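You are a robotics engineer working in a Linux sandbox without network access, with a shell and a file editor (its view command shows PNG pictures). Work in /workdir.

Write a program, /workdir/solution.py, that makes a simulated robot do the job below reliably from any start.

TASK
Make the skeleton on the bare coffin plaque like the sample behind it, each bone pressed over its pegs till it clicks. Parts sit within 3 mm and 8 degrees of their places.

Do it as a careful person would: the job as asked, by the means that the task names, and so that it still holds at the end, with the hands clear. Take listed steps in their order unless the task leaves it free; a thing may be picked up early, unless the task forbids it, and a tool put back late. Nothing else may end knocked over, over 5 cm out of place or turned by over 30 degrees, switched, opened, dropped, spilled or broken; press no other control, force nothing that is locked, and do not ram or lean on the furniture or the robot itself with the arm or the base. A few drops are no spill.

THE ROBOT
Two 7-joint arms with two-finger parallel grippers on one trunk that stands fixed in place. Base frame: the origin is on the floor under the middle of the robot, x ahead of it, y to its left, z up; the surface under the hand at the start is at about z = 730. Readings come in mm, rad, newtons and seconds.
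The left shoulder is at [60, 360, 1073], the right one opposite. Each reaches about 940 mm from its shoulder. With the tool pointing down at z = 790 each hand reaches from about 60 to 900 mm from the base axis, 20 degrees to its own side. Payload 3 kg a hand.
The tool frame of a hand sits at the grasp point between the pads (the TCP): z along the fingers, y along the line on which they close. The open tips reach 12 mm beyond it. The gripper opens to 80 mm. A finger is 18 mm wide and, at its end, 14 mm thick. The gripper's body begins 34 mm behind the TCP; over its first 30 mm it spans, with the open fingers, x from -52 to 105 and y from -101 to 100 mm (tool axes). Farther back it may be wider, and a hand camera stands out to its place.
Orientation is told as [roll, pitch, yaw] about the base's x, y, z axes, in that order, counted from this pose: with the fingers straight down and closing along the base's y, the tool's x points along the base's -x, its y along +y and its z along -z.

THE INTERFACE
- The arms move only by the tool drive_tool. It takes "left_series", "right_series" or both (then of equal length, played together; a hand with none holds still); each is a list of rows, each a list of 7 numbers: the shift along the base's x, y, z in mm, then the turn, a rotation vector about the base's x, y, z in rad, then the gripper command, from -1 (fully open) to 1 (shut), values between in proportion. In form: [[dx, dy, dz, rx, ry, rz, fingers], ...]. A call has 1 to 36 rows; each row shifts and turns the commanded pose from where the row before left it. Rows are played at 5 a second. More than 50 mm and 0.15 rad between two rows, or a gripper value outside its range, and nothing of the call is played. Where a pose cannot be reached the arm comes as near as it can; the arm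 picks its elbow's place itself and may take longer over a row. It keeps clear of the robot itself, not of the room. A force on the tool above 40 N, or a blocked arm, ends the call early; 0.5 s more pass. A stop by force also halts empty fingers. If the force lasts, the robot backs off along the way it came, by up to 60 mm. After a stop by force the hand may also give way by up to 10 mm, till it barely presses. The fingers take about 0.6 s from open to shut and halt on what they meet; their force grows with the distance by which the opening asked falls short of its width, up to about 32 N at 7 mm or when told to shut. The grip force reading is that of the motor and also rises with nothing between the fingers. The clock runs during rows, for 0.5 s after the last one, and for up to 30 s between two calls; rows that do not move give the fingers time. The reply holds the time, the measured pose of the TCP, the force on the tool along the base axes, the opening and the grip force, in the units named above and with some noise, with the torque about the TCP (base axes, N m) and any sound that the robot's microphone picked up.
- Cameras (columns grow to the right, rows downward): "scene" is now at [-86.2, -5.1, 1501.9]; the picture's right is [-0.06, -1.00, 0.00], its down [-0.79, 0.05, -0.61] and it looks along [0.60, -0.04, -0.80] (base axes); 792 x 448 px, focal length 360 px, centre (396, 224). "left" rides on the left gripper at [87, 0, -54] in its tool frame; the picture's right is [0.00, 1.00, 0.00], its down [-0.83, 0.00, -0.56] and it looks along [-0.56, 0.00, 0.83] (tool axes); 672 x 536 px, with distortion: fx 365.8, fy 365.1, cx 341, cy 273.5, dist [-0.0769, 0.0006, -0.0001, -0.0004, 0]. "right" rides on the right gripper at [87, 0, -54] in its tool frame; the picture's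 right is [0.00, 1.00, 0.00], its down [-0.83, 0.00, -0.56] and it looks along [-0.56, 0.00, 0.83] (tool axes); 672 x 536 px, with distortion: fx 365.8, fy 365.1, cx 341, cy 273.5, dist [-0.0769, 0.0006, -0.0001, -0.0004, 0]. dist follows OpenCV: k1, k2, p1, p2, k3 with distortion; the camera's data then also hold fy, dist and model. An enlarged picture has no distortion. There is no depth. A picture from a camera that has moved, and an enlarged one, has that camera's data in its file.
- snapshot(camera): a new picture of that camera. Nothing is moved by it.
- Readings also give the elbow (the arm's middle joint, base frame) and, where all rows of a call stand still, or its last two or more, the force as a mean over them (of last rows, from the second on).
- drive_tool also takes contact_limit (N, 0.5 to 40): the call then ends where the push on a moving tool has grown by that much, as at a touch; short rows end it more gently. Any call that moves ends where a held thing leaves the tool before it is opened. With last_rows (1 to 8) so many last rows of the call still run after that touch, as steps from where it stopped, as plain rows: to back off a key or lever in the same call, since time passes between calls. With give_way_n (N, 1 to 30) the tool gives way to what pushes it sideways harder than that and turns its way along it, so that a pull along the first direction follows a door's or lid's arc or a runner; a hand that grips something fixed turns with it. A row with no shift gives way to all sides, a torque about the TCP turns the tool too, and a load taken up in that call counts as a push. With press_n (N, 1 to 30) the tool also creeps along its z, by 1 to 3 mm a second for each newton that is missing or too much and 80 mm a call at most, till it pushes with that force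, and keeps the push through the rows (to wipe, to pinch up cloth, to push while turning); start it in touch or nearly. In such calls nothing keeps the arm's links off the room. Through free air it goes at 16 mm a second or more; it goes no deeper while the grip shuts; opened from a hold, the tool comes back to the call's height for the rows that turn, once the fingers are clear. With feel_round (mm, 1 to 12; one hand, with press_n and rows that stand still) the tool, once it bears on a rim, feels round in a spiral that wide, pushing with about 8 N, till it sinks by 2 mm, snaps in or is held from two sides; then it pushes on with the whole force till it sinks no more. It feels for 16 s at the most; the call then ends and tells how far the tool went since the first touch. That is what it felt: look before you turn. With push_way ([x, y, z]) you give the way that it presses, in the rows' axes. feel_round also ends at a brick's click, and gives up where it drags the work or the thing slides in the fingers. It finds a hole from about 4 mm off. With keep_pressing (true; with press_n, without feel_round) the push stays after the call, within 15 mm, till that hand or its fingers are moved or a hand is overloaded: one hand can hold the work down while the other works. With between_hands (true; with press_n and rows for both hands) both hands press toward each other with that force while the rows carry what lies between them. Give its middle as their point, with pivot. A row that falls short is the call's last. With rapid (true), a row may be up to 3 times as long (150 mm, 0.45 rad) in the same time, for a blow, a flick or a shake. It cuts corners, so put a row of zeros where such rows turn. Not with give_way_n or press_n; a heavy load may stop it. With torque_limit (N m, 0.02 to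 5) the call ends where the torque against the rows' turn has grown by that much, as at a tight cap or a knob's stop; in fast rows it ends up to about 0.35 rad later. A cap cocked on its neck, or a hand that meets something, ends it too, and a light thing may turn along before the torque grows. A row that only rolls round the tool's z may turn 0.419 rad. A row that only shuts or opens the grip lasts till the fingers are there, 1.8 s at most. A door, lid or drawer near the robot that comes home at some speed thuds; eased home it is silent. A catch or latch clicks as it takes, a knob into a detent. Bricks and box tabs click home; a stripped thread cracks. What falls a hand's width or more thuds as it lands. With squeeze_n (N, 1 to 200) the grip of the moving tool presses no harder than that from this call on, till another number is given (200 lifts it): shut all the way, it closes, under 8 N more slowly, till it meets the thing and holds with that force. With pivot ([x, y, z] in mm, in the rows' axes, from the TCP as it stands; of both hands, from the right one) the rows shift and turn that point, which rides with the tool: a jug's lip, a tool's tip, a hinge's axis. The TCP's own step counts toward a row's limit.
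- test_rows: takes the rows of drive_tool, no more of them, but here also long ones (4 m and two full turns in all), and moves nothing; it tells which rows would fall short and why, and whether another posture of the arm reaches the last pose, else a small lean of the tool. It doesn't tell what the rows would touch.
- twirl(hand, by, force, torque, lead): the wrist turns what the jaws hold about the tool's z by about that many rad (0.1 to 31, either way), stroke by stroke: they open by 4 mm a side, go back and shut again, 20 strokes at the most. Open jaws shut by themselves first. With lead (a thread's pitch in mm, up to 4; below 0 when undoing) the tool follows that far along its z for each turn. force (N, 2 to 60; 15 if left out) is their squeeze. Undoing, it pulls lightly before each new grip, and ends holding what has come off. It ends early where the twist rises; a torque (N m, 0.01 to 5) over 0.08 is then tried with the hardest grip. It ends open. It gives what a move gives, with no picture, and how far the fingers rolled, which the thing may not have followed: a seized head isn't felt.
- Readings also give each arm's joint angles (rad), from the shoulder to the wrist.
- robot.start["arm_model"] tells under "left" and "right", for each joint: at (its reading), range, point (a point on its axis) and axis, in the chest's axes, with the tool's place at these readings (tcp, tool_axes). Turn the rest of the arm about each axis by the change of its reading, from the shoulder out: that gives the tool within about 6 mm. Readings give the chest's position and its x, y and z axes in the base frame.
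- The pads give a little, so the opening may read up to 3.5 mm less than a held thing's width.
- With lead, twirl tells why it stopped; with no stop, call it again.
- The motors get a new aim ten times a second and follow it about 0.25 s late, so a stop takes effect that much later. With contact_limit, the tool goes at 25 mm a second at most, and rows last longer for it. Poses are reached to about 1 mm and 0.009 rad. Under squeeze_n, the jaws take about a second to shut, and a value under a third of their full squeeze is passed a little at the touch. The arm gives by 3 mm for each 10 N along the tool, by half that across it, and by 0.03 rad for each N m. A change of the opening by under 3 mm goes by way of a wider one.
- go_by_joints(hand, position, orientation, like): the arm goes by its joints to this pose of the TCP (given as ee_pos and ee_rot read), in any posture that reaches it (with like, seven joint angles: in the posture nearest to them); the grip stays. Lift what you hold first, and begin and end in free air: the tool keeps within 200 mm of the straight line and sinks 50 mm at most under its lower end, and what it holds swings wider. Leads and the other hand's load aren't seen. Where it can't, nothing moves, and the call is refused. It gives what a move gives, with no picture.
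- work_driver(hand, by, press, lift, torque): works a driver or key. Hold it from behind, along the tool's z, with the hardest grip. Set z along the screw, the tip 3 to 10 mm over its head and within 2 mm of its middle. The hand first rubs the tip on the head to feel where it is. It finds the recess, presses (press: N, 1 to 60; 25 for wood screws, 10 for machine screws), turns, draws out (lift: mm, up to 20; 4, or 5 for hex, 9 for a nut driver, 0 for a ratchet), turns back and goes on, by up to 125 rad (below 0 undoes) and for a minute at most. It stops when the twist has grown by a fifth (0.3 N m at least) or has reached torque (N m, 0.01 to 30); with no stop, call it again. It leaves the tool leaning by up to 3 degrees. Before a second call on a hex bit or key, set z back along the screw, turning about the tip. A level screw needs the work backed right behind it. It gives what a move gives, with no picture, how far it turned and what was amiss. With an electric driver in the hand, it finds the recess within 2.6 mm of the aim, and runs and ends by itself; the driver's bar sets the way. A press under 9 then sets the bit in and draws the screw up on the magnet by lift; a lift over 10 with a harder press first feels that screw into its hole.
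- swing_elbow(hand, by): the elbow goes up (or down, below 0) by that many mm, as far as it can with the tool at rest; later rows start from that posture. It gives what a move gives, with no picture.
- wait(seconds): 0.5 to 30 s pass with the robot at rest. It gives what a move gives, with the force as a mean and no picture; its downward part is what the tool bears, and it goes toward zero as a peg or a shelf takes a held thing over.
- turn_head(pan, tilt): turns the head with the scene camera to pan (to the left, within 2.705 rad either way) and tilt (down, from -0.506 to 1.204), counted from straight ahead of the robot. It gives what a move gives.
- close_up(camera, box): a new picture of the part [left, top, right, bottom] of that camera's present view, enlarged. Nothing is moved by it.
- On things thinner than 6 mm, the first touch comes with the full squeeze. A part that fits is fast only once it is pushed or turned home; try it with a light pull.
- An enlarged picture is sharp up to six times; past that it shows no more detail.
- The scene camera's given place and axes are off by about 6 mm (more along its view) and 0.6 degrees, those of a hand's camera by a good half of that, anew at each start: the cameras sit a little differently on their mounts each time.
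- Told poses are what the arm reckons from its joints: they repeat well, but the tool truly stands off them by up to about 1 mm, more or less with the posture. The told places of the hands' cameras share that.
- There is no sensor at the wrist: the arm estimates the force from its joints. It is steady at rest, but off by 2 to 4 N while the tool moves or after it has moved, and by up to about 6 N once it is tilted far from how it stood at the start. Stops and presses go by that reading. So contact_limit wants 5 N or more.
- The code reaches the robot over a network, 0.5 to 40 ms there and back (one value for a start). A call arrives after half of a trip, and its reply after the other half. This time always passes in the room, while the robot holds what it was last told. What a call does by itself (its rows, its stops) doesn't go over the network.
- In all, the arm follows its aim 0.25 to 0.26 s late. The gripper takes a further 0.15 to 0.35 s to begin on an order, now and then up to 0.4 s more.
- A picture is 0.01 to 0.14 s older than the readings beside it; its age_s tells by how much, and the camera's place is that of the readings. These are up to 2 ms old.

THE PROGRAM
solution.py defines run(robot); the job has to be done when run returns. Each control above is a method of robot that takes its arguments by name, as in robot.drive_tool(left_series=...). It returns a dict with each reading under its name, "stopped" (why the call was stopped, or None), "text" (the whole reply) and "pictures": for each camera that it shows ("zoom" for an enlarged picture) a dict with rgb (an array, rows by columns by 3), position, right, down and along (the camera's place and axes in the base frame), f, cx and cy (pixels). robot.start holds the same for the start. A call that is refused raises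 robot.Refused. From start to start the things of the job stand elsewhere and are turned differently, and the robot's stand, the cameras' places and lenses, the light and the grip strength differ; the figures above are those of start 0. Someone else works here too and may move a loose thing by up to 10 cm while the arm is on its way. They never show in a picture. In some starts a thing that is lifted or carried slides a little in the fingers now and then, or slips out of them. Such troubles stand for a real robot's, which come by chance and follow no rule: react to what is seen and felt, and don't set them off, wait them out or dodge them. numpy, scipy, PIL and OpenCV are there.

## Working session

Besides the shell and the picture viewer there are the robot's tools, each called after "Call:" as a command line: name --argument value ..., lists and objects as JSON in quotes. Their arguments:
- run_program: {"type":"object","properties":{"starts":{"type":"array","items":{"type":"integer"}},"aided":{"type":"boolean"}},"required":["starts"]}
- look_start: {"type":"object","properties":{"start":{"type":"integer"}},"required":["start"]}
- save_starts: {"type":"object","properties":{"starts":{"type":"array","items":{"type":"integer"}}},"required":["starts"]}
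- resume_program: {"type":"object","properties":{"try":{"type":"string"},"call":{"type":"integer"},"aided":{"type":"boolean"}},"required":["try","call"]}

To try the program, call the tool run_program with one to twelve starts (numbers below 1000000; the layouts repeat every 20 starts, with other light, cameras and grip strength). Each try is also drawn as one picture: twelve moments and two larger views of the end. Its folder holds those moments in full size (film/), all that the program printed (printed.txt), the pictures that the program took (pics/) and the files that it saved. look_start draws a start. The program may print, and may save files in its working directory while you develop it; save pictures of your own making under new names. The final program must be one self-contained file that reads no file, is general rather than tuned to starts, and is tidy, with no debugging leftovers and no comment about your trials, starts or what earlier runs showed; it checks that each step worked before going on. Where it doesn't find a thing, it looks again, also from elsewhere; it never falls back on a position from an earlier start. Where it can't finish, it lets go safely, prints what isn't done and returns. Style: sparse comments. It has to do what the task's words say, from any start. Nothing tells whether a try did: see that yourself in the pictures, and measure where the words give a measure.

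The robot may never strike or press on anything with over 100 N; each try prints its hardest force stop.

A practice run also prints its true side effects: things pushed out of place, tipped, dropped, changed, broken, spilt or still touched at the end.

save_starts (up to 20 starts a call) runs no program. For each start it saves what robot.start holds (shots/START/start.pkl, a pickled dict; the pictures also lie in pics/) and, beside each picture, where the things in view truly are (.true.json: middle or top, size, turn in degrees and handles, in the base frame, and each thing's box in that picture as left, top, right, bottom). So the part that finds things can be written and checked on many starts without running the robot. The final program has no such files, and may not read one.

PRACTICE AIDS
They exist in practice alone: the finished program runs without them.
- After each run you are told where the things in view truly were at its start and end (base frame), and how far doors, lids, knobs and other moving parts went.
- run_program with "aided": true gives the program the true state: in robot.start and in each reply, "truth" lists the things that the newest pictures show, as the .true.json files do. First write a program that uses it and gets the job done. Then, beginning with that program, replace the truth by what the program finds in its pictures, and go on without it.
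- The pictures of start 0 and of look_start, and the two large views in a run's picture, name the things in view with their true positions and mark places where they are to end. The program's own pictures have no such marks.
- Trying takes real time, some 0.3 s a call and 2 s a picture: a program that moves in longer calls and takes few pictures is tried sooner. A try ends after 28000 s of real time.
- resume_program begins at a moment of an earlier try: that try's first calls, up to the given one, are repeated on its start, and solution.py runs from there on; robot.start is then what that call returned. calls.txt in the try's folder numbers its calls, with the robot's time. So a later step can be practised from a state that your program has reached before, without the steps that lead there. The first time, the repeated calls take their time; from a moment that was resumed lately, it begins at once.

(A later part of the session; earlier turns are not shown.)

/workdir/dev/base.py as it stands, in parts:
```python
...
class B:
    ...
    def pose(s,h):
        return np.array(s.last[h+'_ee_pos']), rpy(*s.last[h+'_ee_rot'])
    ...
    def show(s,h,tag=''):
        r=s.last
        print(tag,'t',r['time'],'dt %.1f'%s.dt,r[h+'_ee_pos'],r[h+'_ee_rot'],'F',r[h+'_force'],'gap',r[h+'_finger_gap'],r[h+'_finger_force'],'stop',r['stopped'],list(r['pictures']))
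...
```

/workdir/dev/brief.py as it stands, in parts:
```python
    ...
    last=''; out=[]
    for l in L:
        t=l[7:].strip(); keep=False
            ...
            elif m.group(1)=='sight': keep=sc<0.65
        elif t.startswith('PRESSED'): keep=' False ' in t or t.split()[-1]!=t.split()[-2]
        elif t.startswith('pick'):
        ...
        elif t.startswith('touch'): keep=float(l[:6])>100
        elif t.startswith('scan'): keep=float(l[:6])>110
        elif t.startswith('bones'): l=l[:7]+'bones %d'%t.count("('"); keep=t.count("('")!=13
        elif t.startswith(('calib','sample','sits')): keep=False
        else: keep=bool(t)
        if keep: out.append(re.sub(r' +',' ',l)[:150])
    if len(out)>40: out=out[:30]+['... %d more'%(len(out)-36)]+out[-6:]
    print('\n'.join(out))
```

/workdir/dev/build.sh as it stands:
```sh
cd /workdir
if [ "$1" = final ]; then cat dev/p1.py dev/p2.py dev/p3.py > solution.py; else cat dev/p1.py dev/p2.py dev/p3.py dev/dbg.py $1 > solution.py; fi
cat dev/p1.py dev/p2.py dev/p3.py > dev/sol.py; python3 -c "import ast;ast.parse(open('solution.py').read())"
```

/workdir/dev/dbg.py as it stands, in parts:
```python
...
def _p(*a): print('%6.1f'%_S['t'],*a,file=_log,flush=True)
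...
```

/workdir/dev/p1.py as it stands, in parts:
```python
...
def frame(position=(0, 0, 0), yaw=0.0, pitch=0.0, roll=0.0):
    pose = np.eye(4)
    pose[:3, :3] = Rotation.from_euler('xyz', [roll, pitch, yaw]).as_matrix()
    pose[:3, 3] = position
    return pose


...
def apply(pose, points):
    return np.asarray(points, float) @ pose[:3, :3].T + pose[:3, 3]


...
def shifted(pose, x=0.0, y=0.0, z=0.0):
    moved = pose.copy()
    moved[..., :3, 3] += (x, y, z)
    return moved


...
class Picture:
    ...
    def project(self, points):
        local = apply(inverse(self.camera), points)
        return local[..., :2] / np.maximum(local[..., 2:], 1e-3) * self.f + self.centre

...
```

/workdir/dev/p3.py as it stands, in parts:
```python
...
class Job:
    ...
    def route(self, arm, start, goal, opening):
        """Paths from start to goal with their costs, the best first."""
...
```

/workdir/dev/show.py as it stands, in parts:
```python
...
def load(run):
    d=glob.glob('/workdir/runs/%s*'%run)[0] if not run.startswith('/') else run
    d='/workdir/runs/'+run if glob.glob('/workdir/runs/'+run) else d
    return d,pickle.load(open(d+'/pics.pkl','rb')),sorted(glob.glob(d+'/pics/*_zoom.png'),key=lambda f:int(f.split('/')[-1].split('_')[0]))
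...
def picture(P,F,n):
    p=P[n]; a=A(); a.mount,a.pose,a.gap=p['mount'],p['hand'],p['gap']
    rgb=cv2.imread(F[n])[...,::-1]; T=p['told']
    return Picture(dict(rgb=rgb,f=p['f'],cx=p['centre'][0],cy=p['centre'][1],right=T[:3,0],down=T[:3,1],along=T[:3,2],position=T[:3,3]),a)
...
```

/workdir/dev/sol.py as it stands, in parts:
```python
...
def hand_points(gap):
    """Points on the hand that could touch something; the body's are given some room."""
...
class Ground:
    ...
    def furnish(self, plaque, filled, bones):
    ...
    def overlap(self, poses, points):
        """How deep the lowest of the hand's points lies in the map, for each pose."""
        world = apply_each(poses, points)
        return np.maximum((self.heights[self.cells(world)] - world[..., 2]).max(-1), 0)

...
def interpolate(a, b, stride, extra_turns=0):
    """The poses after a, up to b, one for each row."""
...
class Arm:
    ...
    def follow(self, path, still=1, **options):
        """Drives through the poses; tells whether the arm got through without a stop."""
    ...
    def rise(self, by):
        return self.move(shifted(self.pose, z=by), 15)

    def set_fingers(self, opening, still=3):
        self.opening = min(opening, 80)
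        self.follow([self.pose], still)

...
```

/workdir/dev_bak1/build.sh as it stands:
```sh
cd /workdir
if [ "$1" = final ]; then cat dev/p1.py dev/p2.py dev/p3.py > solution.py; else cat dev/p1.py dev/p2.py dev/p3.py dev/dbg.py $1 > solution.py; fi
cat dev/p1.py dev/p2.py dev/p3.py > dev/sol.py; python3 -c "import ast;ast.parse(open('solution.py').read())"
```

```bash
cd /workdir; cut -c1-230 runs/013_start23/log.txt | head -110
```

```text
 396.9 -- call 0
 404.4   scan left [573.   35.  739.8] True 1
 404.4   strays #0 [array([578.19,  49.16, 753.8 ])]
 417.2       fit examine upper arm bone #1 0.63 659 [ 0.13 -0.15 -0.48 -5.57  0.18 -0.33]
 417.2       fit examine upper arm bone #1 0.63 659 [-0.44 -1.44 -0.35  6.5  -0.39 -5.63]
 417.2       fit examine upper arm bone #1 0.54 650 [ -0.53  -2.     0.22  -3.34  -0.66 -15.74]
 417.2       fit examine upper arm bone #1 0.63 659 [ -0.57  -3.8   -0.37   5.22  -0.68 -11.97]
 417.2       fit examine upper arm bone #1 0.63 659 [ 0.38 -1.57 -0.05  4.77 -0.63  4.1 ]
 417.2   EXAMINE upper arm bone [578.19  49.16 753.8 ] #4 (array([563.52,  48.59, 753.5 ]), 'tilt 86', np.False_) [([563.0, 49.0, 753.0], 87)]
 417.2 PLAN left upper arm bone [558.04  49.   753.14 -95.25] 22.9 ('right', (0, 90, 42.8, 0), 1, -15) tilt 86->21 [ 538.26  150.96 -125.31]
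 431.6       fit sight upper arm bone #5 0.76 159 [-0.58  0.19 -1.02 -1.51  0.25  0.11]
 438.9   pick True gap 41.9 of 42.8
 447.9 -- call 34
 456.1   scan left [539.02 150.34 739.8 ] True 2
 456.1   strays #6 [array([536.97, 149.57, 753.8 ])]
 468.7       fit examine upper arm bone #7 0.90 633 [ 0.36  0.45 -0.94  1.17 -2.9  -0.05]
 468.7       fit examine upper arm bone #7 0.89 633 [ 0.57  1.7   0.1   9.3  -6.02  1.03]
 468.7       fit examine upper arm bone #7 0.90 633 [-0.01 -0.87  0.06 -6.43 -0.77  0.03]
 468.7       fit examine upper arm bone #7 0.90 633 [-1.01  0.41 -1.54  1.72  4.19 -0.7 ]
 468.7       fit examine upper arm bone #7 0.90 633 [-0.47  0.76  0.13  5.95 -1.34  2.39]
 468.7   EXAMINE upper arm bone [536.97 149.57 753.8 ] #10 (array([537.11, 149.61, 745.3 ]), 'tilt 0', True) [([537.0, 150.0, 744.0], 0)]
 468.7 PLAN left upper arm bone [537.11 149.61 739.8   53.37] 2.8 ('left', (0, 0, 10.4, 0), 0, 22)  seat
 477.4       fit sight upper arm bone #11 0.84 160 [-0.3  -0.01 -0.   -0.    0.   -0.07]
 482.9       fit view_held upper arm bone #12 0.91 88 [ 0.37 -0.65 -0.02  0.01  0.07  0.52]
 484.4   pick True gap 9.0 of 10.4
 491.2    !! left stopped in row 32 (left hand): the held thing left the tool; the commanded pose is now the measured one [684.9  49.4 790. ] [-0.5  1.2 -0.6] 0.0
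 491.2   travel FAILED left [697.63  39.68 791.48 -34.04  -0.83 175.9 ] [ 684.9    49.4   790.     30.13    6.86 -157.12]
 494.6   ABORT
 494.6   PRESSED left upper arm bone False 11 11
 494.6 -- call 65
 499.2   scan left [685.85  50.82 739.8 ] True 2
 499.2   strays #13 [array([657.56,  64.61, 753.8 ]), array([557.57,  46.28, 753.8 ])]
 511.9       fit examine upper arm bone #14 0.71 687 [ -0.78  -1.74   0.82 -12.49   5.7    1.08]
 511.9       fit examine upper arm bone #14 0.71 687 [-0.08  0.04  0.75  2.54  0.46  0.59]
 511.9       fit examine upper arm bone #14 0.71 687 [-0.48 -0.19  0.36 -0.45  5.39  0.48]
 511.9       fit examine upper arm bone #14 0.71 687 [  0.47  -1.79   0.87 -11.2   -2.31  -0.61]
 511.9       fit examine upper arm bone #14 0.71 687 [-0.98 -0.04 -0.89  1.65  6.67  1.3 ]
 511.9   EXAMINE upper arm bone [657.56  64.61 753.8 ] #17 (array([662.22,  66.78, 751.47]), 'tilt 20', np.False_) [([662.0, 67.0, 751.0], 21)]
 511.9 PLAN left upper arm bone [ 662.37   64.91  746.3  -133.15] 0.8 ('left', (0, 0, 10.4, 0), 1, 30) tilt 20->6 [ 570.49  119.8  -121.38]
 521.0       fit sight upper arm bone #18 0.92 156 [-0.03  0.37  0.12  0.51 -1.13  0.19]
 528.0   pick True gap 9.0 of 10.4
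 535.8 -- call 95
 539.1   scan left [570.21 119.36 739.8 ] True 2
 539.1   strays #19 []
 539.1 PLAN left upper arm bone [569.81 118.55 739.8   60.15] 2.8 ('left', (0, 0, 10.4, 0), 1, 22)  seat
 544.0       fit sight upper arm bone #20 0.84 160 [ 0.29 -0.06 -0.    0.   -0.   -0.06]
 549.8       fit view_held upper arm bone #21 0.96 88 [ 0.07 -0.08 -0.1  -0.05 -0.14 -0.09]
 551.4   pick True gap 9.0 of 10.4
 553.9       fit view_held upper arm bone #22 0.94 89 [ 0.37  0.59  0.1  -0.03  0.09 -0.47]
 553.9       fit track_plaque plaque #22 0.77 715 [-0.21 -0.    0.01 -0.18 -0.61  0.48]
 555.3       fit view_held upper arm bone #23 0.94 89 [-0.   -0.27 -0.    0.01 -0.18 -0.35]
 555.3       fit track_plaque plaque #23 0.77 609 [-0.03 -0.25  0.02  0.02 -0.4   0.14]
 556.5      at [-0.27 -0.43  9.95] [ 0.02  0.24 -0.24] F [-0.6 -0.9 -0.6]
 558.6      at [ 0.13 -0.13  3.55] [ 0.17 -0.05  0.24] F [ 0.8 -2.2  0.4]
 558.6    !! drive_tool ['heard: snap'] call 116
 560.3      at [ 0.03 -0.03 -0.55] [ 0.07 -0.05  0.34] F [-1.5 -0.6  4.4]
 564.0       fit track_plaque plaque #24 0.74 758 [-0.13  0.45 -0.08 -0.21 -0.63 -0.12]
 564.0   PRESSED left upper arm bone True 12 12
 564.0 -- call 119
 564.0 PLAN left forearm bone [670.03 149.36 739.79 -10.3 ] 0.9 ('left', (0, 0, 12.2, 0), 0, 30)  seat
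 569.6       fit sight forearm bone #25 0.81 352 [-0.28 -0.13 -0.01  0.   -0.    0.06]
 575.3       fit view_held forearm bone #26 0.79 280 [-0.12 -0.12 -0.16 -0.02 -0.28  0.81]
 576.8   pick True gap 11.2 of 12.2
 578.4       fit view_held forearm bone #27 0.78 280 [-0.2   0.11  0.22 -0.04 -0.28  0.06]
 578.4       fit track_plaque plaque #27 0.80 598 [ 0.11 -0.35 -0.21 -0.19  0.11 -0.3 ]
 579.8       fit view_held forearm bone #28 0.76 281 [ 0.29 -0.37  0.02  0.   -0.62 -0.23]
 579.8       fit track_plaque plaque #28 0.83 487 [ 0.35 -0.16 -0.27 -0.08  0.11 -0.02]
 581.0      at [0.33 0.53 9.83] [-0.02 -0.44 -0.37] F [-1.3 -0.8 -0.8]
 583.1      at [ 0.13 -0.27  2.43] [-0.06  0.08  0.17] F [ 1.2 -0.3 -1.5]
 583.1    !! drive_tool ['heard: snap'] call 137
 584.6      at [ 0.43 -0.57  0.43] [-0.09 -0.04  0.22] F [-2.6  1.   4.5]
 588.4       fit track_plaque plaque #29 0.77 762 [ 0.25 -0.18 -0.71  0.02  0.16 -0.15]
 588.4   PRESSED left forearm bone True 13 13
 595.6       fit track_plaque plaque #30 0.79 1209 [ 0.03  1.32 -0.04 -0.16 -0.13 -0.02]
 595.6       fit sits rib cage #30 0.98 437 [ 0.11  0.03 -0.12  0.12 -0.14  0.19]
 595.6       fit sits skull #30 0.00 12 [-0.  0.  0. -0.  0. -0.]
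 595.6    sits FALSE
 595.6       fit sits hip bone #30 0.92 223 [ 0.34  0.06 -0.47  0.02  1.01  0.21]
 595.6       fit sits thigh bone #30 1.00 204 [-0.06  0.05  0.23 -0.16 -0.06 -0.39]
 595.6       fit sits foot bone #30 0.96 212 [ 0.13  0.14  1.19  0.4  -0.31  0.23]
 595.6       fit sits shin bone #30 0.96 240 [-0.13  0.22  1.41  0.38 -0.11 -0.2 ]
 595.6       fit sits upper arm bone #30 0.00 0 [ 0.  0.  0. -0.  0. -0.]
 595.6    sits FALSE
 595.6       fit sits forearm bone #30 0.94 219 [ 0.34  0.07 -0.59  0.07 -0.11  0.28]
 595.6       fit sits thigh bone #30 0.99 203 [ 0.12 -0.05 -0.19  0.63 -0.16 -0.15]
 595.6       fit sits foot bone #30 0.91 212 [-0.15 -0.01  0.02 -0.22 -0.13  0.17]
 595.6       fit sits shin bone #30 0.98 240 [-0.05 -0.2   0.97 -0.55 -0.07 -0.61]
 595.6       fit sits upper arm bone #30 0.00 24 [ 0.  0.  0. -0.  0. -0.]
 595.6    sits FALSE
 595.6       fit sits forearm bone #30 0.96 349 [ 0.22  0.09 -0.26  0.24 -0.36 -0.25]
 597.4       fit track_plaque plaque #31 0.81 1306 [ 0.18  0.33 -0.39 -0.13 -0.01 -0.06]
 597.4       fit sits rib cage #31 0.99 712 [ 0.   -0.08  0.01 -0.18 -0.25 -0.02]
 597.4       fit sits skull #31 0.90 407 [ 0.55  0.06 -0.93 -0.17  0.19 -0.59]
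 597.4       fit sits hip bone #31 0.83 235 [ 0.03 -0.17  0.17 -0.35  0.47  0.06]
 597.4       fit sits thigh bone #31 0.94 194 [ 0.15 -0.04  0.39  0.59  0.03 -0.37]
 597.4       fit sits foot bone #31 0.00 0 [ 0.  0.  0. -0.  0.  0.]
 597.4    sits FALSE
 597.4       fit sits shin bone #31 0.00 7 [ 0.  0.  0. -0.  0.  0.]
 597.4    sits FALSE
 597.4       fit sits upper arm bone #31 1.00 157 [ 0.1  -0.05 -0.51 -0.23  0.08 -0.58]
 597.4       fit sits forearm bone #31 0.90 351 [-0.06  0.12  0.36 -0.2  -0.14  0.06]
 597.4       fit sits thigh bone #31 0.98 205 [-0.06  0.25 -0.62  1.09  0.19 -0.11]
 597.4       fit sits foot bone #31 0.00 0 [-0.  0.  0. -0.  0.  0.]
 597.4    sits FALSE
 597.4       fit sits shin bone #31 1.00 84 [-0.09  0.09 -0.72 -0.01 -0.14 -0.31]
 597.4       fit sits upper arm bone #31 0.97 158 [ 0.31  0.46 -0.72  0.27 -0.24  1.21]
 597.4       fit sits forearm bone #31 0.97 352 [ 0.16  0.17 -0.14 -0.13 -0.23 -0.09]
 601.2 END real 259 s
```

```bash
cd /workdir; cat > dev/x4.py <<'E'

_tr=Job.travel; _done=set(); _R=[None]
def _travel(s,arm,goal):
    if s.held is None or not s.held.flat or len(s.filled) in _done: return _tr(s,arm,goal)
    if _R[0] is None: _R[0]=np.random.default_rng(int(abs(arm.pose[0,3]*100)))
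    R=_R[0]; _done.add(len(s.filled))
    if R.random()>0.6: return _tr(s,arm,goal)
    s.ground.furnish(s.plaque,s.filled,s.bones)
    path=s.route(arm,arm.pose,goal,arm.gap)[0][1]
    path=path[:max(1,int(len(path)*min(1,R.uniform(.3,1.25))))]
    wild=R.random()<.45
    if wild:
        end=shifted(path[-1],z=35)@frame(pitch=R.uniform(-.9,.1),roll=R.choice([-1,1])*R.uniform(.3,.6))
        if s.ground.overlap(end,hand_points(80))==0: path+=interpolate(path[-1],end,30)
    arm.follow(path)
    arm.opening=min(arm.gap+R.uniform(2,12),80); arm.follow([arm.pose],3); arm.rise(15); arm.set_fingers(0)
    _p('DROP',s.held.kind.name,'wild' if wild else '',arm.pose[:3,3])
    return False
Job.travel=_travel
E
sh dev/build.sh dev/x4.py; sed -i "s/elif t.startswith('scan'): keep=float(l\[:6\])>110/elif t.startswith(('scan','strays')): keep=False/; s/if len(out)>40: out=out\[:30\]+\['... %d more'%(len(out)-36)\]+out\[-6:\]/if len(out)>70: out=out[:60]+['... %d more'%(len(out)-66)]+out[-6:]/; s/\[:150\]/[:190]/" dev/brief.py
```

```text
(no output)
```

Call:
run_program --starts '[2,4,5,8]' --aided true

```text
start 2: the program ran to its end; ended at 943 s after 723 calls; force stops 0; side effects: none; picture: runs/014_start2/film.png
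truly, at the start (base frame, mm): coffin plaque middle [625.0, -65.0, 747.0], turned -90.0 degrees; skull middle [483.0, -376.0, 744.0], turned -152.0 degrees; rib cage middle [510.0, 252.0, 744.0], turned 97.0 degrees; hip bone middle [655.0, -400.0, 744.0], turned -80.0 degrees; upper arm bone middle [531.0, 90.0, 744.0], turned 122.0 degrees; upper arm bone middle [735.0, -230.0, 744.0], turned -120.0 degrees; forearm bone middle [661.0, 102.0, 744.0], turned -100.0 degrees; forearm bone middle [616.0, -318.0, 744.0], turned -70.0 degrees; thigh bone middle [625.0, 265.0, 744.0], turned -82.0 degrees; thigh bone middle [550.0, -225.0, 744.0], turned -102.0 degrees; shin bone middle [625.0, 180.0, 744.0], turned -115.0 degrees; shin bone middle [641.0, -250.0, 744.0], turned -13.0 degrees; foot bone middle [537.0, 179.0, 744.0], turned -60.0 degrees; foot bone middle [532.0, -314.0, 744.0], turned -105.0 degrees; ball of twine middle [583.0, 394.0, 766.0], turned -77.0 degrees; winding peg middle [715.0, 428.0, 761.0], turned -90.0 degrees
truly, at the end (base frame, mm): coffin plaque middle [626.0, -64.0, 747.0], turned -90.0 degrees; skull middle [753.0, -64.0, 753.0], turned -89.0 degrees; rib cage middle [698.0, -64.0, 753.0], turned -90.0 degrees; hip bone middle [654.0, -64.0, 753.0], turned -90.0 degrees; upper arm bone middle [699.0, -8.0, 753.0], turned 90.0 degrees; upper arm bone middle [699.0, -120.0, 753.0], turned -90.0 degrees; forearm bone middle [641.0, -8.0, 753.0], turned -90.0 degrees; forearm bone middle [641.0, -120.0, 753.0], turned -90.0 degrees; thigh bone middle [604.0, -45.0, 753.0], turned 90.0 degrees; thigh bone middle [604.0, -83.0, 753.0], turned -90.0 degrees; shin bone middle [543.0, -45.0, 753.0], turned -90.0 degrees; shin bone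 middle [543.0, -83.0, 753.0], turned -91.0 degrees; foot bone middle [498.0, -45.0, 753.0], turned -90.0 degrees; ball of twine middle [583.0, 394.0, 766.0], turned -77.0 degrees; winding peg middle [715.0, 472.0, 761.0], turned -90.0 degrees; winding peg middle [715.0, 428.0, 761.0], turned -90.0 degrees
All bones clicked home and were seen in place.

start 4: the program ran to its end; ended at 1174 s after 904 calls; force stops 0; side effects: none; picture: runs/014_start4/film.png
truly, at the start (base frame, mm): coffin plaque middle [525.0, 35.0, 747.0], turned -90.0 degrees; skull middle [372.0, -293.0, 744.0], turned -99.0 degrees; rib cage middle [421.0, 352.0, 744.0], turned 29.0 degrees; hip bone middle [556.0, -286.0, 744.0], turned -120.0 degrees; upper arm bone middle [450.0, 195.0, 744.0], turned -75.0 degrees; upper arm bone middle [635.0, -130.0, 744.0], turned -120.0 degrees; forearm bone middle [561.0, 202.0, 744.0], turned -100.0 degrees; forearm bone middle [516.0, -218.0, 744.0], turned -70.0 degrees; thigh bone middle [525.0, 365.0, 744.0], turned -82.0 degrees; thigh bone middle [450.0, -125.0, 744.0], turned -102.0 degrees; shin bone middle [528.0, 294.0, 744.0], turned 113.0 degrees; shin bone middle [545.0, -130.0, 744.0], turned -84.0 degrees; foot bone middle [437.0, 278.0, 744.0], turned -60.0 degrees; foot bone middle [432.0, -214.0, 744.0], turned -105.0 degrees; ball of twine middle [509.0, 494.0, 766.0], turned -68.0 degrees; winding peg middle [615.0, 528.0, 761.0], turned -90.0 degrees
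truly, at the end (base frame, mm): coffin plaque middle [525.0, 35.0, 747.0], turned -90.0 degrees; skull middle [650.0, 36.0, 758.0], turned -102.0 degrees; rib cage middle [597.0, 35.0, 753.0], turned -90.0 degrees; hip bone middle [553.0, 35.0, 753.0], turned -90.0 degrees; upper arm bone middle [598.0, 91.0, 753.0], turned -91.0 degrees; upper arm bone middle [598.0, -21.0, 753.0], turned 89.0 degrees; forearm bone middle [540.0, 91.0, 753.0], turned -91.0 degrees; forearm bone middle [540.0, -21.0, 753.0], turned -91.0 degrees; thigh bone middle [503.0, 54.0, 753.0], turned -91.0 degrees; thigh bone middle [503.0, 16.0, 753.0], turned -91.0 degrees; shin bone middle [442.0, 55.0, 753.0], turned 89.0 degrees; shin bone middle [442.0, 17.0, 753.0], turned -90.0 degrees; ball of twine middle [509.0, 494.0, 766.0], turned -68.0 degrees; winding peg middle [615.0, 528.0, 761.0], turned -90.0 degrees; winding peg middle [615.0, 572.0, 761.0], turned -90.0 degrees; winding peg middle [660.0, 528.0, 761.0], turned -90.0 degrees
Not done, missing from the plaque: skull

start 5: the program ran to its end; ended at 724 s after 569 calls; force stops 0; side effects: none; picture: runs/014_start5/film.png
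truly, at the start (base frame, mm): coffin plaque middle [625.0, -65.0, 747.0], turned -90.0 degrees; skull middle [566.0, -426.0, 744.0], turned 31.0 degrees; rib cage middle [753.0, 291.0, 744.0], turned -165.0 degrees; hip bone middle [655.0, -400.0, 744.0], turned -80.0 degrees; upper arm bone middle [561.0, 104.0, 744.0], turned 23.0 degrees; upper arm bone middle [750.0, -240.0, 744.0], turned -176.0 degrees; forearm bone middle [661.0, 102.0, 744.0], turned -100.0 degrees; forearm bone middle [616.0, -318.0, 744.0], turned -70.0 degrees; thigh bone middle [631.0, 235.0, 744.0], turned -46.0 degrees; thigh bone middle [550.0, -225.0, 744.0], turned -102.0 degrees; shin bone middle [644.0, 160.0, 744.0], turned -143.0 degrees; shin bone middle [645.0, -230.0, 744.0], turned -84.0 degrees; foot bone middle [537.0, 178.0, 744.0], turned -60.0 degrees; foot bone middle [532.0, -314.0, 744.0], turned -105.0 degrees; skeleton kit board middle [720.0, -65.0, 734.0], turned -90.0 degrees; ball of twine middle [563.0, 412.0, 766.0], turned -100.0 degrees
truly, at the end (base frame, mm): coffin plaque middle [627.0, -65.0, 747.0], turned -90.0 degrees; skull middle [754.0, -64.0, 753.0], turned -89.0 degrees; rib cage middle [699.0, -64.0, 753.0], turned -90.0 degrees; hip bone middle [655.0, -65.0, 753.0], turned -90.0 degrees; upper arm bone middle [700.0, -8.0, 752.0], turned 90.0 degrees; upper arm bone middle [700.0, -120.0, 753.0], turned 90.0 degrees; forearm bone middle [642.0, -8.0, 753.0], turned -90.0 degrees; forearm bone middle [643.0, -120.0, 753.0], turned -90.0 degrees; thigh bone middle [605.0, -46.0, 753.0], turned -90.0 degrees; thigh bone middle [605.0, -84.0, 753.0], turned -90.0 degrees; shin bone middle [544.0, -46.0, 753.0], turned -90.0 degrees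; shin bone middle [544.0, -84.0, 753.0], turned -90.0 degrees; foot bone middle [499.0, -46.0, 753.0], turned -90.0 degrees; foot bone middle [499.0, -84.0, 753.0], turned -88.0 degrees; ball of twine middle [563.0, 412.0, 766.0], turned -100.0 degrees; winding peg middle [715.0, 472.0, 761.0], turned -90.0 degrees
Not done, not heard to click: left upper arm bone

start 8: the program ran to its end; ended at 1849 s after 1361 calls; force stops 0; side effects: none; picture: runs/014_start8/film.png
truly, at the start (base frame, mm): coffin plaque middle [625.0, 85.0, 747.0], turned -90.0 degrees; skull middle [561.0, -264.0, 744.0], turned -155.0 degrees; rib cage middle [754.0, 357.0, 744.0], turned 36.0 degrees; hip bone middle [655.0, -250.0, 744.0], turned -80.0 degrees; upper arm bone middle [550.0, 245.0, 744.0], turned -75.0 degrees; upper arm bone middle [735.0, -80.0, 744.0], turned -120.0 degrees; forearm bone middle [661.0, 252.0, 744.0], turned -100.0 degrees; forearm bone middle [610.0, -173.0, 744.0], turned 3.0 degrees; thigh bone middle [632.0, 400.0, 744.0], turned 127.0 degrees; thigh bone middle [550.0, -75.0, 744.0], turned -102.0 degrees; shin bone middle [625.0, 330.0, 744.0], turned -115.0 degrees; shin bone middle [633.0, -98.0, 744.0], turned -58.0 degrees; foot bone middle [516.0, 318.0, 744.0], turned 23.0 degrees; foot bone middle [532.0, -164.0, 744.0], turned -105.0 degrees; skeleton kit board middle [720.0, 85.0, 734.0], turned -90.0 degrees; ball of twine middle [604.0, 537.0, 766.0], turned -74.0 degrees
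truly, at the end (base frame, mm): coffin plaque middle [630.0, 79.0, 747.0], turned -89.0 degrees; skull middle [755.0, 65.0, 752.0], turned -110.0 degrees; rib cage middle [702.0, 81.0, 753.0], turned -89.0 degrees; hip bone middle [658.0, 80.0, 753.0], turned -88.0 degrees; upper arm bone middle [702.0, 137.0, 753.0], turned -89.0 degrees; upper arm bone middle [705.0, 24.0, 752.0], turned 91.0 degrees; forearm bone middle [645.0, 135.0, 753.0], turned -89.0 degrees; forearm bone middle [647.0, 24.0, 753.0], turned -89.0 degrees; thigh bone middle [608.0, 98.0, 753.0], turned -89.0 degrees; thigh bone middle [609.0, 60.0, 753.0], turned -89.0 degrees; shin bone middle [548.0, 58.0, 753.0], turned -89.0 degrees; shin bone middle [547.0, 96.0, 753.0], turned 91.0 degrees; foot bone middle [502.0, 95.0, 753.0], turned -89.0 degrees; foot bone middle [503.0, 57.0, 753.0], turned -89.0 degrees; ball of twine middle [604.0, 537.0, 766.0], turned -74.0 degrees; winding peg middle [715.0, 578.0, 761.0], turned -90.0 degrees
Not done, missing from the plaque: skull
Not done, not heard to click: right upper arm bone
```

```bash
cd /workdir; python3 dev/brief.py 014_start4 014_start5
```

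```text
== 014_start4 Not done, missing from the plaque: skullTraceback (most recent call last):
  File "/workdir/dev/brief.py", line 13, in <module>
    m=re.search(r'\] ([\d.]+) \(',t); keep=float(m.group(1))>4 or not t.endswith('seat'); l=l+' '+last
                                                 ^^^^^^^
AttributeError: 'NoneType' object has no attribute 'group'
```

```bash
cd /workdir; python3 dev/brief.py 014_start8 014_start2
```

```text
== 014_start8 Not done, missing from the plaque: skull
Not done, not heard to click: right upper arm boneTraceback (most recent call last):
  File "/workdir/dev/brief.py", line 13, in <module>
    m=re.search(r'\] ([\d.]+) \(',t); keep=float(m.group(1))>4 or not t.endswith('seat'); l=l+' '+last
                                                 ^^^^^^^
AttributeError: 'NoneType' object has no attribute 'group'
```

```bash
cd /workdir; sed -i "s/(\[\\\\d.\]+) \\\\(',t)/(-?[\\\\d.]+) \\\\(',t)/" dev/brief.py; sed -i "s/    for l in L:/    for l in L:\n        l=l.replace('np.','').replace('array','').replace('float64','')/; s/elif t.startswith(('calib','sample','sits')): keep=False/elif t.startswith(('calib','sample','sits','ABORT')): keep=False/; s/elif t.startswith('PRESSED'): keep=' False ' in t or/elif t.startswith('PRESSED'): keep=' False ' not in t and/" dev/brief.py; grep -n 're.search' dev/brief.py | head -1; python3 dev/brief.py 014_start4 014_start5
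```

```text
14:            m=re.search(r'\] (-?[\d.]+) \(',t); keep=float(m.group(1))>4 or not t.endswith('seat'); l=l+' '+last
== 014_start4 Not done, missing from the plaque: skull
 134.1 cannot follow left [ 375.45 -293.81 816.6 44.47 3.27 -165.97]
 134.1 cannot follow left [ 375.45 -293.81 816.6 44.47 3.27 -165.97]
 134.1 cannot follow left [ 375.45 -293.81 816.6 44.47 3.27 -165.97]
 134.1 cannot follow left [ 375.45 -293.81 816.6 44.47 3.27 -165.97]
 134.1 cannot follow left [ 375.45 -293.81 816.6 44.47 3.27 -165.97]
 134.1 cannot follow left [ 375.45 -293.81 816.6 44.47 3.27 -165.97]
 134.1 travel FAILED left [ 375.45 -293.81 816.6 44.47 3.27 -165.97] [410.3 480. 990.3 0.11 0.4 -0.11]
 134.1 cannot follow left [ 376.14 -293.71 816.2 32.76 2.41 -168.55]
 134.1 cannot follow left [ 376.14 -293.71 816.2 32.76 2.41 -168.55]
 134.1 cannot follow left [ 376.14 -293.71 816.2 32.76 2.41 -168.55]
 134.1 cannot follow left [ 376.14 -293.71 816.2 32.76 2.41 -168.55]
 134.1 cannot follow left [ 376.14 -293.71 816.2 32.76 2.41 -168.55]
 134.1 cannot follow left [ 376.14 -293.71 816.2 32.76 2.41 -168.55]
 134.1 travel FAILED left [ 376.14 -293.71 816.2 32.76 2.41 -168.55] [410.3 480. 990.3 0.11 0.4 -0.11]
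 134.1 cannot follow left [ 376.14 -293.06 816.2 -32.55 2.73 167.46]
 134.1 cannot follow left [ 376.14 -293.06 816.2 -32.55 2.73 167.46]
 134.1 cannot follow left [ 376.14 -293.06 816.2 -32.55 2.73 167.46]
 134.1 cannot follow left [ 376.14 -293.06 816.2 -32.55 2.73 167.46]
 134.1 cannot follow left [ 376.14 -293.06 816.2 -32.55 2.73 167.46]
 134.1 cannot follow left [ 376.14 -293.06 816.2 -32.55 2.73 167.46]
 134.1 travel FAILED left [ 376.14 -293.06 816.2 -32.55 2.73 167.46] [410.3 480. 990.3 0.11 0.4 -0.11]
 157.4 DROP skull [660.3 36.9 802.5]
 176.2 EXAMINE skull [653.63 35.42 752.51] #29 False [([650.0, 37.0, 758.0], 14)]
 197.5 EXAMINE skull [651.46 35.67 752.51] #34 False [([650.0, 37.0, 758.0], 14)]
 220.2 EXAMINE skull [ 547.01 -136.52 752.51] #38 False []
 242.7 EXAMINE skull [644.26 93.49 752.51] #42 False []
 263.3 EXAMINE skull [367.61 55.79 752.51] #47 False []
 305.5 EXAMINE skull [490.87 -31.78 752.51] #56 False []
 369.0 EXAMINE skull [477.54 -30.32 752.51] #69 False []
 388.8 EXAMINE skull [ 542.45 -123.77 752.51] #74 False []
 491.1 DROP foot bone wild [ 436.5 -130.6 838.2]
 510.8 EXAMINE foot bone [ 444.15 -161.6 752.51] #95 (([ 443.85, -161.33, 748.32]), 'tilt 90', False_) [([443.0, -162.0, 749.0], 90)]
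 510.8 PLAN right foot bone [ 448.17 -156.62 747.55 -11.79] 5.8 ('right', (-3.4, 90, 30.5, 0), 0, -15) tilt 90->25 [ 453.34 -147.93 -3.97] call 366
 641.6 PLAN left thigh bone [ 524.35 366.04 738.51 -171.51] 9.5 ('left', (0, 90, 63.6, 0), 0, 30) [600. 330. 180.] call 487
 664.8 DROP thigh bone [549.5 350. 803.3]
 671.7 PLAN left thigh bone [549.79 353.44 738.53 5.84] 9.3 ('left', (0, 90, 63.6, 0), 1, 30) [600. 330. 0.] call 505
 733.2 DROP foot bone wild [415.9 53.1 839.4]
 739.1 PLAN left foot bone [426.16 108.17 738.51 -12.62] 15.0 ('right', (-3.4, 90, 30.5, 0), 0, 45) [420. -90. 0.] call 562
 807.8 DROP shin bone wild [491.8 188.9 838.5]
 813.7 PLAN left shin bone [527.94 187.24 738.51 171.6 ] 10.8 ('left', (0, 90, 51.599999999999994, 0), 0, 38) [510. 270. 180.] call 623
 873.2 DROP upper arm bone wild [526.4 143.2 839.8]
 941.5 EXAMINE skull [367.42 54.64 752.51] #170 False []
 965.4 EXAMINE skull [468.76 -25.07 752.51] #174 False []
 990.5 EXAMINE skull [653.68 35.93 752.51] #179 False [([650.0, 36.0, 758.0], 14)]
1027.4 EXAMINE skull [493.47 -31.57 752.51] #187 False []
1071.7 EXAMINE skull [367.94 55.9 752.51] #196 False []
1093.0 EXAMINE skull [651.87 35.88 752.51] #201 False [([650.0, 36.0, 758.0], 14)]
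1127.7 EXAMINE skull [477.37 -30.16 752.51] #208 False []
1173.8 END real 1711 s
== 014_start5 Not done, not heard to click: left upper arm bone
 91.2 PLAN rib cage [753.94 289.41 739.12 -74.61] 6.6 ('left', (1, 0, 56, 0), 0, 15) [750. 210. -60.] call 66
 176.6 pick True gap 39.3 of 41.8
 184.4 fit track_plaque plaque #28 0.75 275 [ 2.69 -1.59 0.53 0.31 -0.39 0.3 ]
 188.9 at [0.27 0.17 5.95] [ 0.06 -0.16 -0.32] F [ 0.3 -1.2 4.6]
 195.6 at [0.24 0.45 5.79] [-0.02 -0.02 -0.14] F [-0.7 1.2 4.9]
 199.7 !! right stopped in row 3 (right hand): it sank and bears again, or is held from two sides; the commanded pose is now t [757.8 -64.8 766.4] [0.8 1.5 1. ] 39.3
 257.8 fit view_held foot bone #44 0.88 188 [-3.23 0.46 -0.06 -0.03 -0. 0.54]
 267.3 DROP foot bone wild [ 521.7 -114.5 838.6]
 286.4 EXAMINE foot bone [553.31 -28.95 753.07] #49 (([554.8 , -30.43, 752.16]), 'tilt 1', False_) [([553.0, -30.0, 752.0], 0)]
 286.4 PLAN right foot bone [558.07 -30.06 746.62 7.05] 1.0 ('right', (9.5, 0, 14, 0), 1, -25) tilt 1->1 [ 543.29 -210. -0. ] call 196
 389.4 !! right stopped in row 5 (right hand): the held thing left the tool; the commanded pose is now the measured one [ 628.9 -315. 789.1] [-0.9 -0.5 -1.6] 0.0
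 392.8 pick False gap 19.9 of 12.2
 507.5 DROP upper arm bone wild [604.1 67.3 840.5]
 526.9 EXAMINE upper arm bone [561.11 54.22 753.07] #96 (([560.39, 53.96, 744.57]), 'tilt 0', True) [([561.0, 54.0, 744.0], 180)]
 566.2 touch left [698.63 -8.42 759.29] 758.2641200956718
 573.6 touch left [708.85 -8.4 759.38] 758.4551741868793
 580.9 touch left [688.41 -8.44 759.2 ] 758.4730780403435
 580.9 PRESSED left upper arm bone True 11 12
 606.2 PRESSED left forearm bone True 12 13
 621.7 at [48.28 -0.1 5.89] [ -6.11 -22.63 29.65] F [-0.5 -0.6 0.5]
 623.0 touch right [701.11 -9.76 758.07] 758.482048011936
 629.0 at [58.18 -0.1 5.69] [ -6.3 -22.41 30.02] F [-1.1 0.2 0.2]
 630.3 touch right [711.33 -9.75 758.11] 758.2820780118434
 636.2 at [37.78 -0.6 5.69] [ -5.93 -22.43 30.04] F [-0.2 -0.2 0.4]
 637.5 touch right [690.89 -9.78 758.02] 758.3000539999595
 642.9 at [ 46.88 -56.6 5.69] [ -5.91 -22.54 30.1 ] F [-0.7 -0.9 0.4]
 644.2 touch right [700.31 -65.76 757.95] 758.2820780118434
 650.0 at [105.48 -57.2 5.99] [ -6.3 -22.41 30.02] F [-1.2 -1.1 0.6]
 651.3 touch right [758.31 -65.66 758.18] 758.5820780118435
 656.8 at [ 3.58 -57. 5.99] [ -6.35 -22.66 30.02] F [-1.2 -0.4 0. ]
 658.1 touch right [656.31 -65.84 757.77] 758.5821740113795
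 663.5 at [-46.82 -75.5 5.89] [ -6.33 -22.66 29.9 ] F [-0.4 -0.9 0.5]
 664.9 touch right [606.14 -84.93 757.52] 758.4821740113795
 670.4 at [-149.02 -75.9 5.69] [ -6.11 -22.42 30. ] F [-0.3 -0.5 0.8]
 671.7 touch right [504.24 -85.1 757.11] 758.2910060014995
 677.0 at [-108.92 -75.9 5.69] [ -6.11 -22.42 30. ] F [-0.8 -0.3 -0.2]
 678.3 touch right [545.24 -85.03 757.27] 758.2910060014995
 684.5 at [ 48.18 -111.9 5.69] [ -6.11 -22.42 30. ] F [-0.7 -0.8 0.3]
 685.8 touch right [ 701.3 -121.76 757.84] 758.2910060014995
 691.2 at [ -0.32 -113.1 5.79] [ -6.11 -22.36 29.94] F [-1.4 0.1 0.7]
 692.5 touch right [ 653.2 -121.85 757.64] 758.3820240119919
 697.9 at [-47.22 -38.3 5.69] [ -6.29 -22.83 29.97] F [-0.3 -0.1 0.7]
 699.2 touch right [606.07 -46.93 757.6 ] 758.2553001849998
 704.8 at [-148.72 -38.5 5.89] [ -6.2 -22.45 29.87] F [0. 0.7 0.1]
 706.1 touch right [504.18 -47.1 757.18] 758.4910300014795
 711.5 at [-107.92 -38. 5.89] [ -5.83 -22.95 29.95] F [-0.6 0. 0.4]
 712.8 touch right [545.18 -47.03 757.35] 758.4195110892351
 718.7 at [-0.42 -0.1 5.79] [ -6.41 -22.33 29.82] F [-1.4 0. -0.9]
 720.0 touch right [653.01 -9.85 757.87] 758.3642460943594
 723.8 END real 1092 s
```

```bash
cd /workdir; python3 dev/brief.py 014_start8 014_start2 | grep -v '^ *[0-9.]* \(at \|touch\|cannot\)' | cut -c1-200; python3 - <<'E'
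import sys; sys.path.insert(0,'/workdir/dev')
from show import *
out=[]
for run,ns in (('014_start5',(93,94,95,96,97)),('013_start23',(7,8,9,10,11))):
    d,P,F=load(run); row=[]
    for n in ns:
        pic=picture(P,F,n); pose=P[n]['fits'][0][3]; u,v=pic.project(apply(pose,[0,0,5])).astype(int); im=cv2.imread(F[n]); h=65 if n not in(97,11) else 90
        row.append(cv2.resize(im[v-h:v+h,u-h:u+h],(300,300),interpolation=cv2.INTER_CUBIC))
    out.append(np.hstack(row))
cv2.imwrite('/tmp/show.png',np.vstack(out))
E
```

```text
== 014_start8 Not done, missing from the plaque: skull
Not done, not heard to click: right upper arm bone
 116.9 DROP rib cage wild [722.2 206.8 838.4]
 123.5 PLAN rib cage [730.82 211.2 739.09 62.19] 10.4 ('left', (1, 0, 56, 0), 0, 0) [750. 240. 60.] call 84
 190.6 DROP skull wild [756.9 85.8 803.8]
 216.4 EXAMINE skull [751.5 67.58 753.09] #35 False [([749.0, 69.0, 752.0], 0)]
 233.6 EXAMINE skull [676.84 126.86 753.09] #39 False []
 253.4 EXAMINE skull [749.07 67.56 753.09] #44 False [([749.0, 69.0, 752.0], 0)]
 270.9 EXAMINE skull [710.4 149.04 753.09] #48 False []
 290.6 EXAMINE skull [577.94 118.53 753.09] #53 False []
 307.2 EXAMINE skull [570.41 24.02 753.09] #57 False []
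 323.9 EXAMINE skull [468.11 101.94 753.09] #61 False []
 343.9 EXAMINE skull [657.37 126.04 753.09] #66 False []
 383.8 EXAMINE skull [670.32 26.4 753.09] #74 False []
 425.0 EXAMINE skull [583.46 121.69 753.09] #83 False []
 441.6 EXAMINE skull [468.15 106.08 753.09] #87 False []
 461.8 EXAMINE skull [698.81 138.62 753.09] #92 False []
 496.7 EXAMINE skull [581.9 20.21 753.09] #99 False []
 525.9 EXAMINE skull [696.93 10.79 753.09] #104 False []
 548.7 PLAN hip bone [ 654.16 -249.67 739.08 9.07] 6.3 ('right', (2, 0, 51.8, 0), 0, 15) seat call 397
 621.0 DROP foot bone [515. 67.8 805.5]
 645.1 EXAMINE foot bone [563.78 111.39 753.09] #125 False []
 661.6 EXAMINE foot bone [492.13 73.94 753.09] #129 (([497.61, 70.84, 758.86]), 'tilt 35', False_) [([498.0, 71.0, 758.0], 33)]
 661.6 PLAN right foot bone [500.92 67.7 754.31 0.23] 3.0 ('right', (-3.4, 90, 30.5, 0), 0, 15) tilt 35->5 [513.14 -58.73 30. ] call 459
 739.3 DROP shin bone wild [588.6 -20.1 838.6]
 745.6 sight FALSE
 792.0 DROP upper arm bone wild [694.8 29.9 839.9]
 805.0 PLAN right upper arm bone [ 693.01 -19.69 739.08 -152.44] 4.6 ('left', (0, 0, 10.4, 0), 0, 22) seat call 589
 855.6 PRESSED right upper arm bone True 5 6
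 882.5 DROP forearm bone [637.7 -21.7 804.6]
 889.0 PLAN right forearm bone [639.3 -24.76 739.09 -61.01] 62.5 ('left', (-9.5, 90, 64.5, 0), 1, 15) [540. -60. -60.] call 651
 905.4 fit view_held forearm bone #157 0.30 331 [ 0.34 -2.21 0.01 -0.05 -0.03 -2.98]
 905.4 fit view_held forearm bone #157 0.33 329 [ -0.75 -1.61 0.55 1.28 8.83 -10.77]
 905.4 fit view_held forearm bone #157 0.27 322 [ 0.14 -0.87 2.37 2.66 5.33 -9.47]
 905.4 fit view_held forearm bone #157 0.30 315 [ 0.93 -1.07 2.78 -3.23 -6.15 0.92]
 905.4 fit view_held forearm bone #157 0.17 347 [-0.85 1.84 1.51 -0.76 -1.96 -0.6 ]
 905.4 fit view_held forearm bone #157 0.23 370 [ -1.08 -2.77 -2.38 -2.52 19.94 -18.55]
 905.4 fit view_held forearm bone #157 0.84 313 [-1.84 3.7 3.98 13.24 8.92 -2.03]
 905.4 fit view_held forearm bone #157 0.88 313 [ -1.85 0.58 3.58 2.88 8.69 -13.17]
 905.4 fit view_held forearm bone #157 0.21 335 [-0.04 0.24 -0.49 -0.22 1.8 0.81]
 927.7 fit track_plaque plaque #161 0.77 399 [ 3.19 -4.3 0.06 -0.14 0.18 1.26]
 938.2 PRESSED right forearm bone True 6 7
 938.2 PLAN left thigh bone [630.96 400.5 739.09 36.93] 8.7 ('left', (0, 90, 63.6, 0), 1, 15) [630. 360. 30.] call 694
 954.7 DROP thigh bone [630.6 380.2 803.5]
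 960.9 PLAN left thigh bone [630.16 380.46 739.09 33.4 ] 6.7 ('left', (0, 0, 12.2, 0), 1, 15) seat call 710
 989.9 PRESSED left thigh bone True 7 8
 989.9 PLAN left foot bone [514.2 321.58 739.09 112.34] 4.1 ('left', (9.5, 0, 14, 0), 0, 30) seat call 734
1015.0 PRESSED left foot bone True 8 9
1022.7 fit sight shin bone #177 0.63 240 [-0.44 -0.12 0.01 0. 0. 0.06]
1036.8 EXAMINE shin bone [611.91 -30.07 744.59] #181 (([612.92, -29.3 , 747.3 ]), 'tilt 124', False_) [([613.0, -30.0, 744.0], 180)]
1036.8 sight FALSE
1036.8 PLAN left shin bone [616.59 -26.58 750.35 -53.38] 16.7 ('left', (0, 90, 51.599999999999994, 0), 1, 50) tilt 124->49 [573.58 -57.93 -60. ] call 772
1049.7 fit sight shin bone #182 0.36 196 [-0.69 -0.98 0.36 -4.66 -0.19 -0.23]
1074.2 sight FALSE
1076.0 sight FALSE
1106.7 EXAMINE shin bone [570.47 -61.31 753.09] #191 (([570.34, -60.64, 749. ]), 'tilt 89', False_) [([571.0, -60.0, 749.0], 90)]
1106.7 PLAN left shin bone [575.09 -57.87 748.88 120.24] 5.4 ('left', (0, 90, 51.599999999999994, 0), 0, 42) tilt 89->22 [571.76 -58.98 120. ] call 795
1129.2 pick False gap 70.2 of 51.599999999999994
1129.2 fit sight shin bone #193 0.00 142 [-0. 0.01 -0.04 0.02 0.05 0.01]
... 72 more
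1849.1 END real 2514 s
== 014_start2 All bones clicked home and were seen in place.
 122.0 DROP rib cage wild [673.3 -20.6 839.4]
 141.5 EXAMINE rib cage [669.34 -15.04 753.59] #24 (([663.99, -17.69, 758.61]), 'tilt 14', False_) [([663.0, -17.0, 759.0], 14)]
 141.5 PLAN rib cage [664.16 -16.32 753.29 14.05] 2.7 ('left', (0, 90, 54, 0), 1, 0) tilt 14->2 [780.03 89.85 30. ] call 82
 219.0 pick True gap 39.2 of 41.8
 222.7 fit track_plaque plaque #34 0.69 286 [ 3.48 0.24 1.25 0.14 -0.39 -0.52]
 256.4 fit track_plaque plaque #41 0.72 533 [-2.58 -0.29 0.41 -0.02 0.03 0.01]
 281.4 DROP thigh bone [ 572.3 -178.9 803.9]
 325.9 DROP foot bone [ 532.6 -201.1 804. ]
 393.7 DROP upper arm bone [ 709.1 -145.6 806.5]
 412.5 EXAMINE upper arm bone [ 712.17 -153.22 753.59] #71 (([ 712.37, -153.48, 748.79]), 'tilt 41', False_) [([711.0, -153.0, 749.0], 40)]
 412.5 PLAN right upper arm bone [ 712.26 -149.9 744.62 -177.82] 2.9 ('right', (0, 90, 42.8, 0), 0, 30) tilt 41->4 [ 780.21 -270.36 -150. ] call 307
 442.2 PLAN right upper arm bone [ 780.44 -269.44 739.59 -150.24] 4.9 ('right', (0, 0, 10.4, 0), 1, 15) seat call 338
 482.2 DROP forearm bone [ 655.2 -121.8 805.1]
 500.7 EXAMINE forearm bone [ 642.68 -123.07 753.59] #85 (([ 642.1 , -119.95, 756.38]), 'tilt 9', False_) [([641.0, -119.0, 757.0], 9)]
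 500.7 PLAN right forearm bone [ 652.12 -118.9 752.13 8.49] 2.0 ('right', (0, 0, 12.2, 0), 0, 30) tilt 9->5 [ 608.96 -210. 0. ] call 378
 547.9 PLAN left thigh bone [ 625.09 263.88 738.78 -172.23] 9.6 ('left', (0, 90, 63.6, 0), 0, 30) [510. 240. 180.] call 432
 557.7 fit sight thigh bone #93 0.64 206 [ 0.18 -0.99 -0. 0. -0. 0.19]
 570.6 DROP thigh bone [595.9 257.3 805.2]
 577.4 PLAN left thigh bone [595.82 258.43 739.59 5.44] 9.5 ('left', (0, 90, 63.6, 0), 1, 30) [510. 240. 0.] call 450
 588.2 fit view_held thigh bone #97 0.58 175 [-0.26 -0.41 -0.18 0.01 0.05 -0.35]
 588.2 fit view_held thigh bone #97 0.85 177 [-4.09 -1.72 -1.93 -3.93 -0.19 -0.24]
 588.2 fit view_held thigh bone #97 0.85 177 [ 3.9 -1.73 -1.94 -3.93 -0.17 -0.26]
 588.2 fit view_held thigh bone #97 0.86 177 [ -0.05 -5.89 -1.9 -13.83 -0.55 -0. ]
 588.2 fit view_held thigh bone #97 0.28 175 [ 0.19 -0.44 -0.57 -4.31 -2.81 -0.05]
 588.2 fit view_held thigh bone #97 0.85 177 [ -0.39 -1.68 -1.93 -3.94 0.06 -10.2 ]
 588.2 fit view_held thigh bone #97 0.84 177 [ 0.2 -1.72 -1.94 -3.92 -0.41 9.69]
 654.1 DROP foot bone [529.4 41.6 804.7]
 697.9 DROP shin bone [595.9 94.6 804.8]
 750.3 DROP upper arm bone wild [697.4 -11. 839. ]
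 766.3 PLAN left upper arm bone [698.59 29.19 739.6 169.17] 9.9 ('left', (0, 90, 42.8, 0), 0, 15) [570. 60. 180.] call 592
 777.3 fit sight upper arm bone #123 0.44 158 [ 0.1 0.43 0. 0. -0. 0.29]
 783.2 fit view_held upper arm bone #124 0.32 134 [-2.75 -0.26 0.01 0.01 -0.01 0.15]
 783.2 fit view_held upper arm bone #124 0.84 131 [-2.81 0.06 3.09 20.07 3.02 -1.44]
 783.2 fit view_held upper arm bone #124 0.19 134 [-1.61 4.33 -5.21 1.45 11.27 8.79]
 783.2 fit view_held upper arm bone #124 0.84 131 [ 1.18 0.06 3.09 20.08 3.08 -1.42]
 783.2 fit view_held upper arm bone #124 0.82 131 [-2.81 0.12 6.99 20.02 2.99 -1.46]
 783.2 fit view_held upper arm bone #124 0.58 131 [-2.79 3.2 2.63 26.45 2.7 -1.41]
 783.2 fit view_held upper arm bone #124 0.93 131 [-2.88 -3.24 3.69 10.29 3.39 -1.37]
 783.2 fit view_held upper arm bone #124 0.83 131 [ -2.77 0.53 3.1 20.21 1.36 -11.27]
 783.2 fit view_held upper arm bone #124 0.84 131 [-2.76 -0.42 3.09 19.82 4.63 8.37]
 841.1 DROP forearm bone wild [652.9 -7.6 840.1]
 866.0 EXAMINE forearm bone [691.71 -26.16 753.59] #137 (([689.19, -26.2 , 757.98]), 'tilt 44', False_) [([688.0, -26.0, 758.0], 43)]
 866.0 PLAN left forearm bone [698.69 -22.79 753.77 -2.34] 3.0 ('right', (-9.5, 90, 64.5, 0), 1, 30) tilt 44->1 [694.84 98.12 60. ] call 654
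 942.9 END real 1353 s
```

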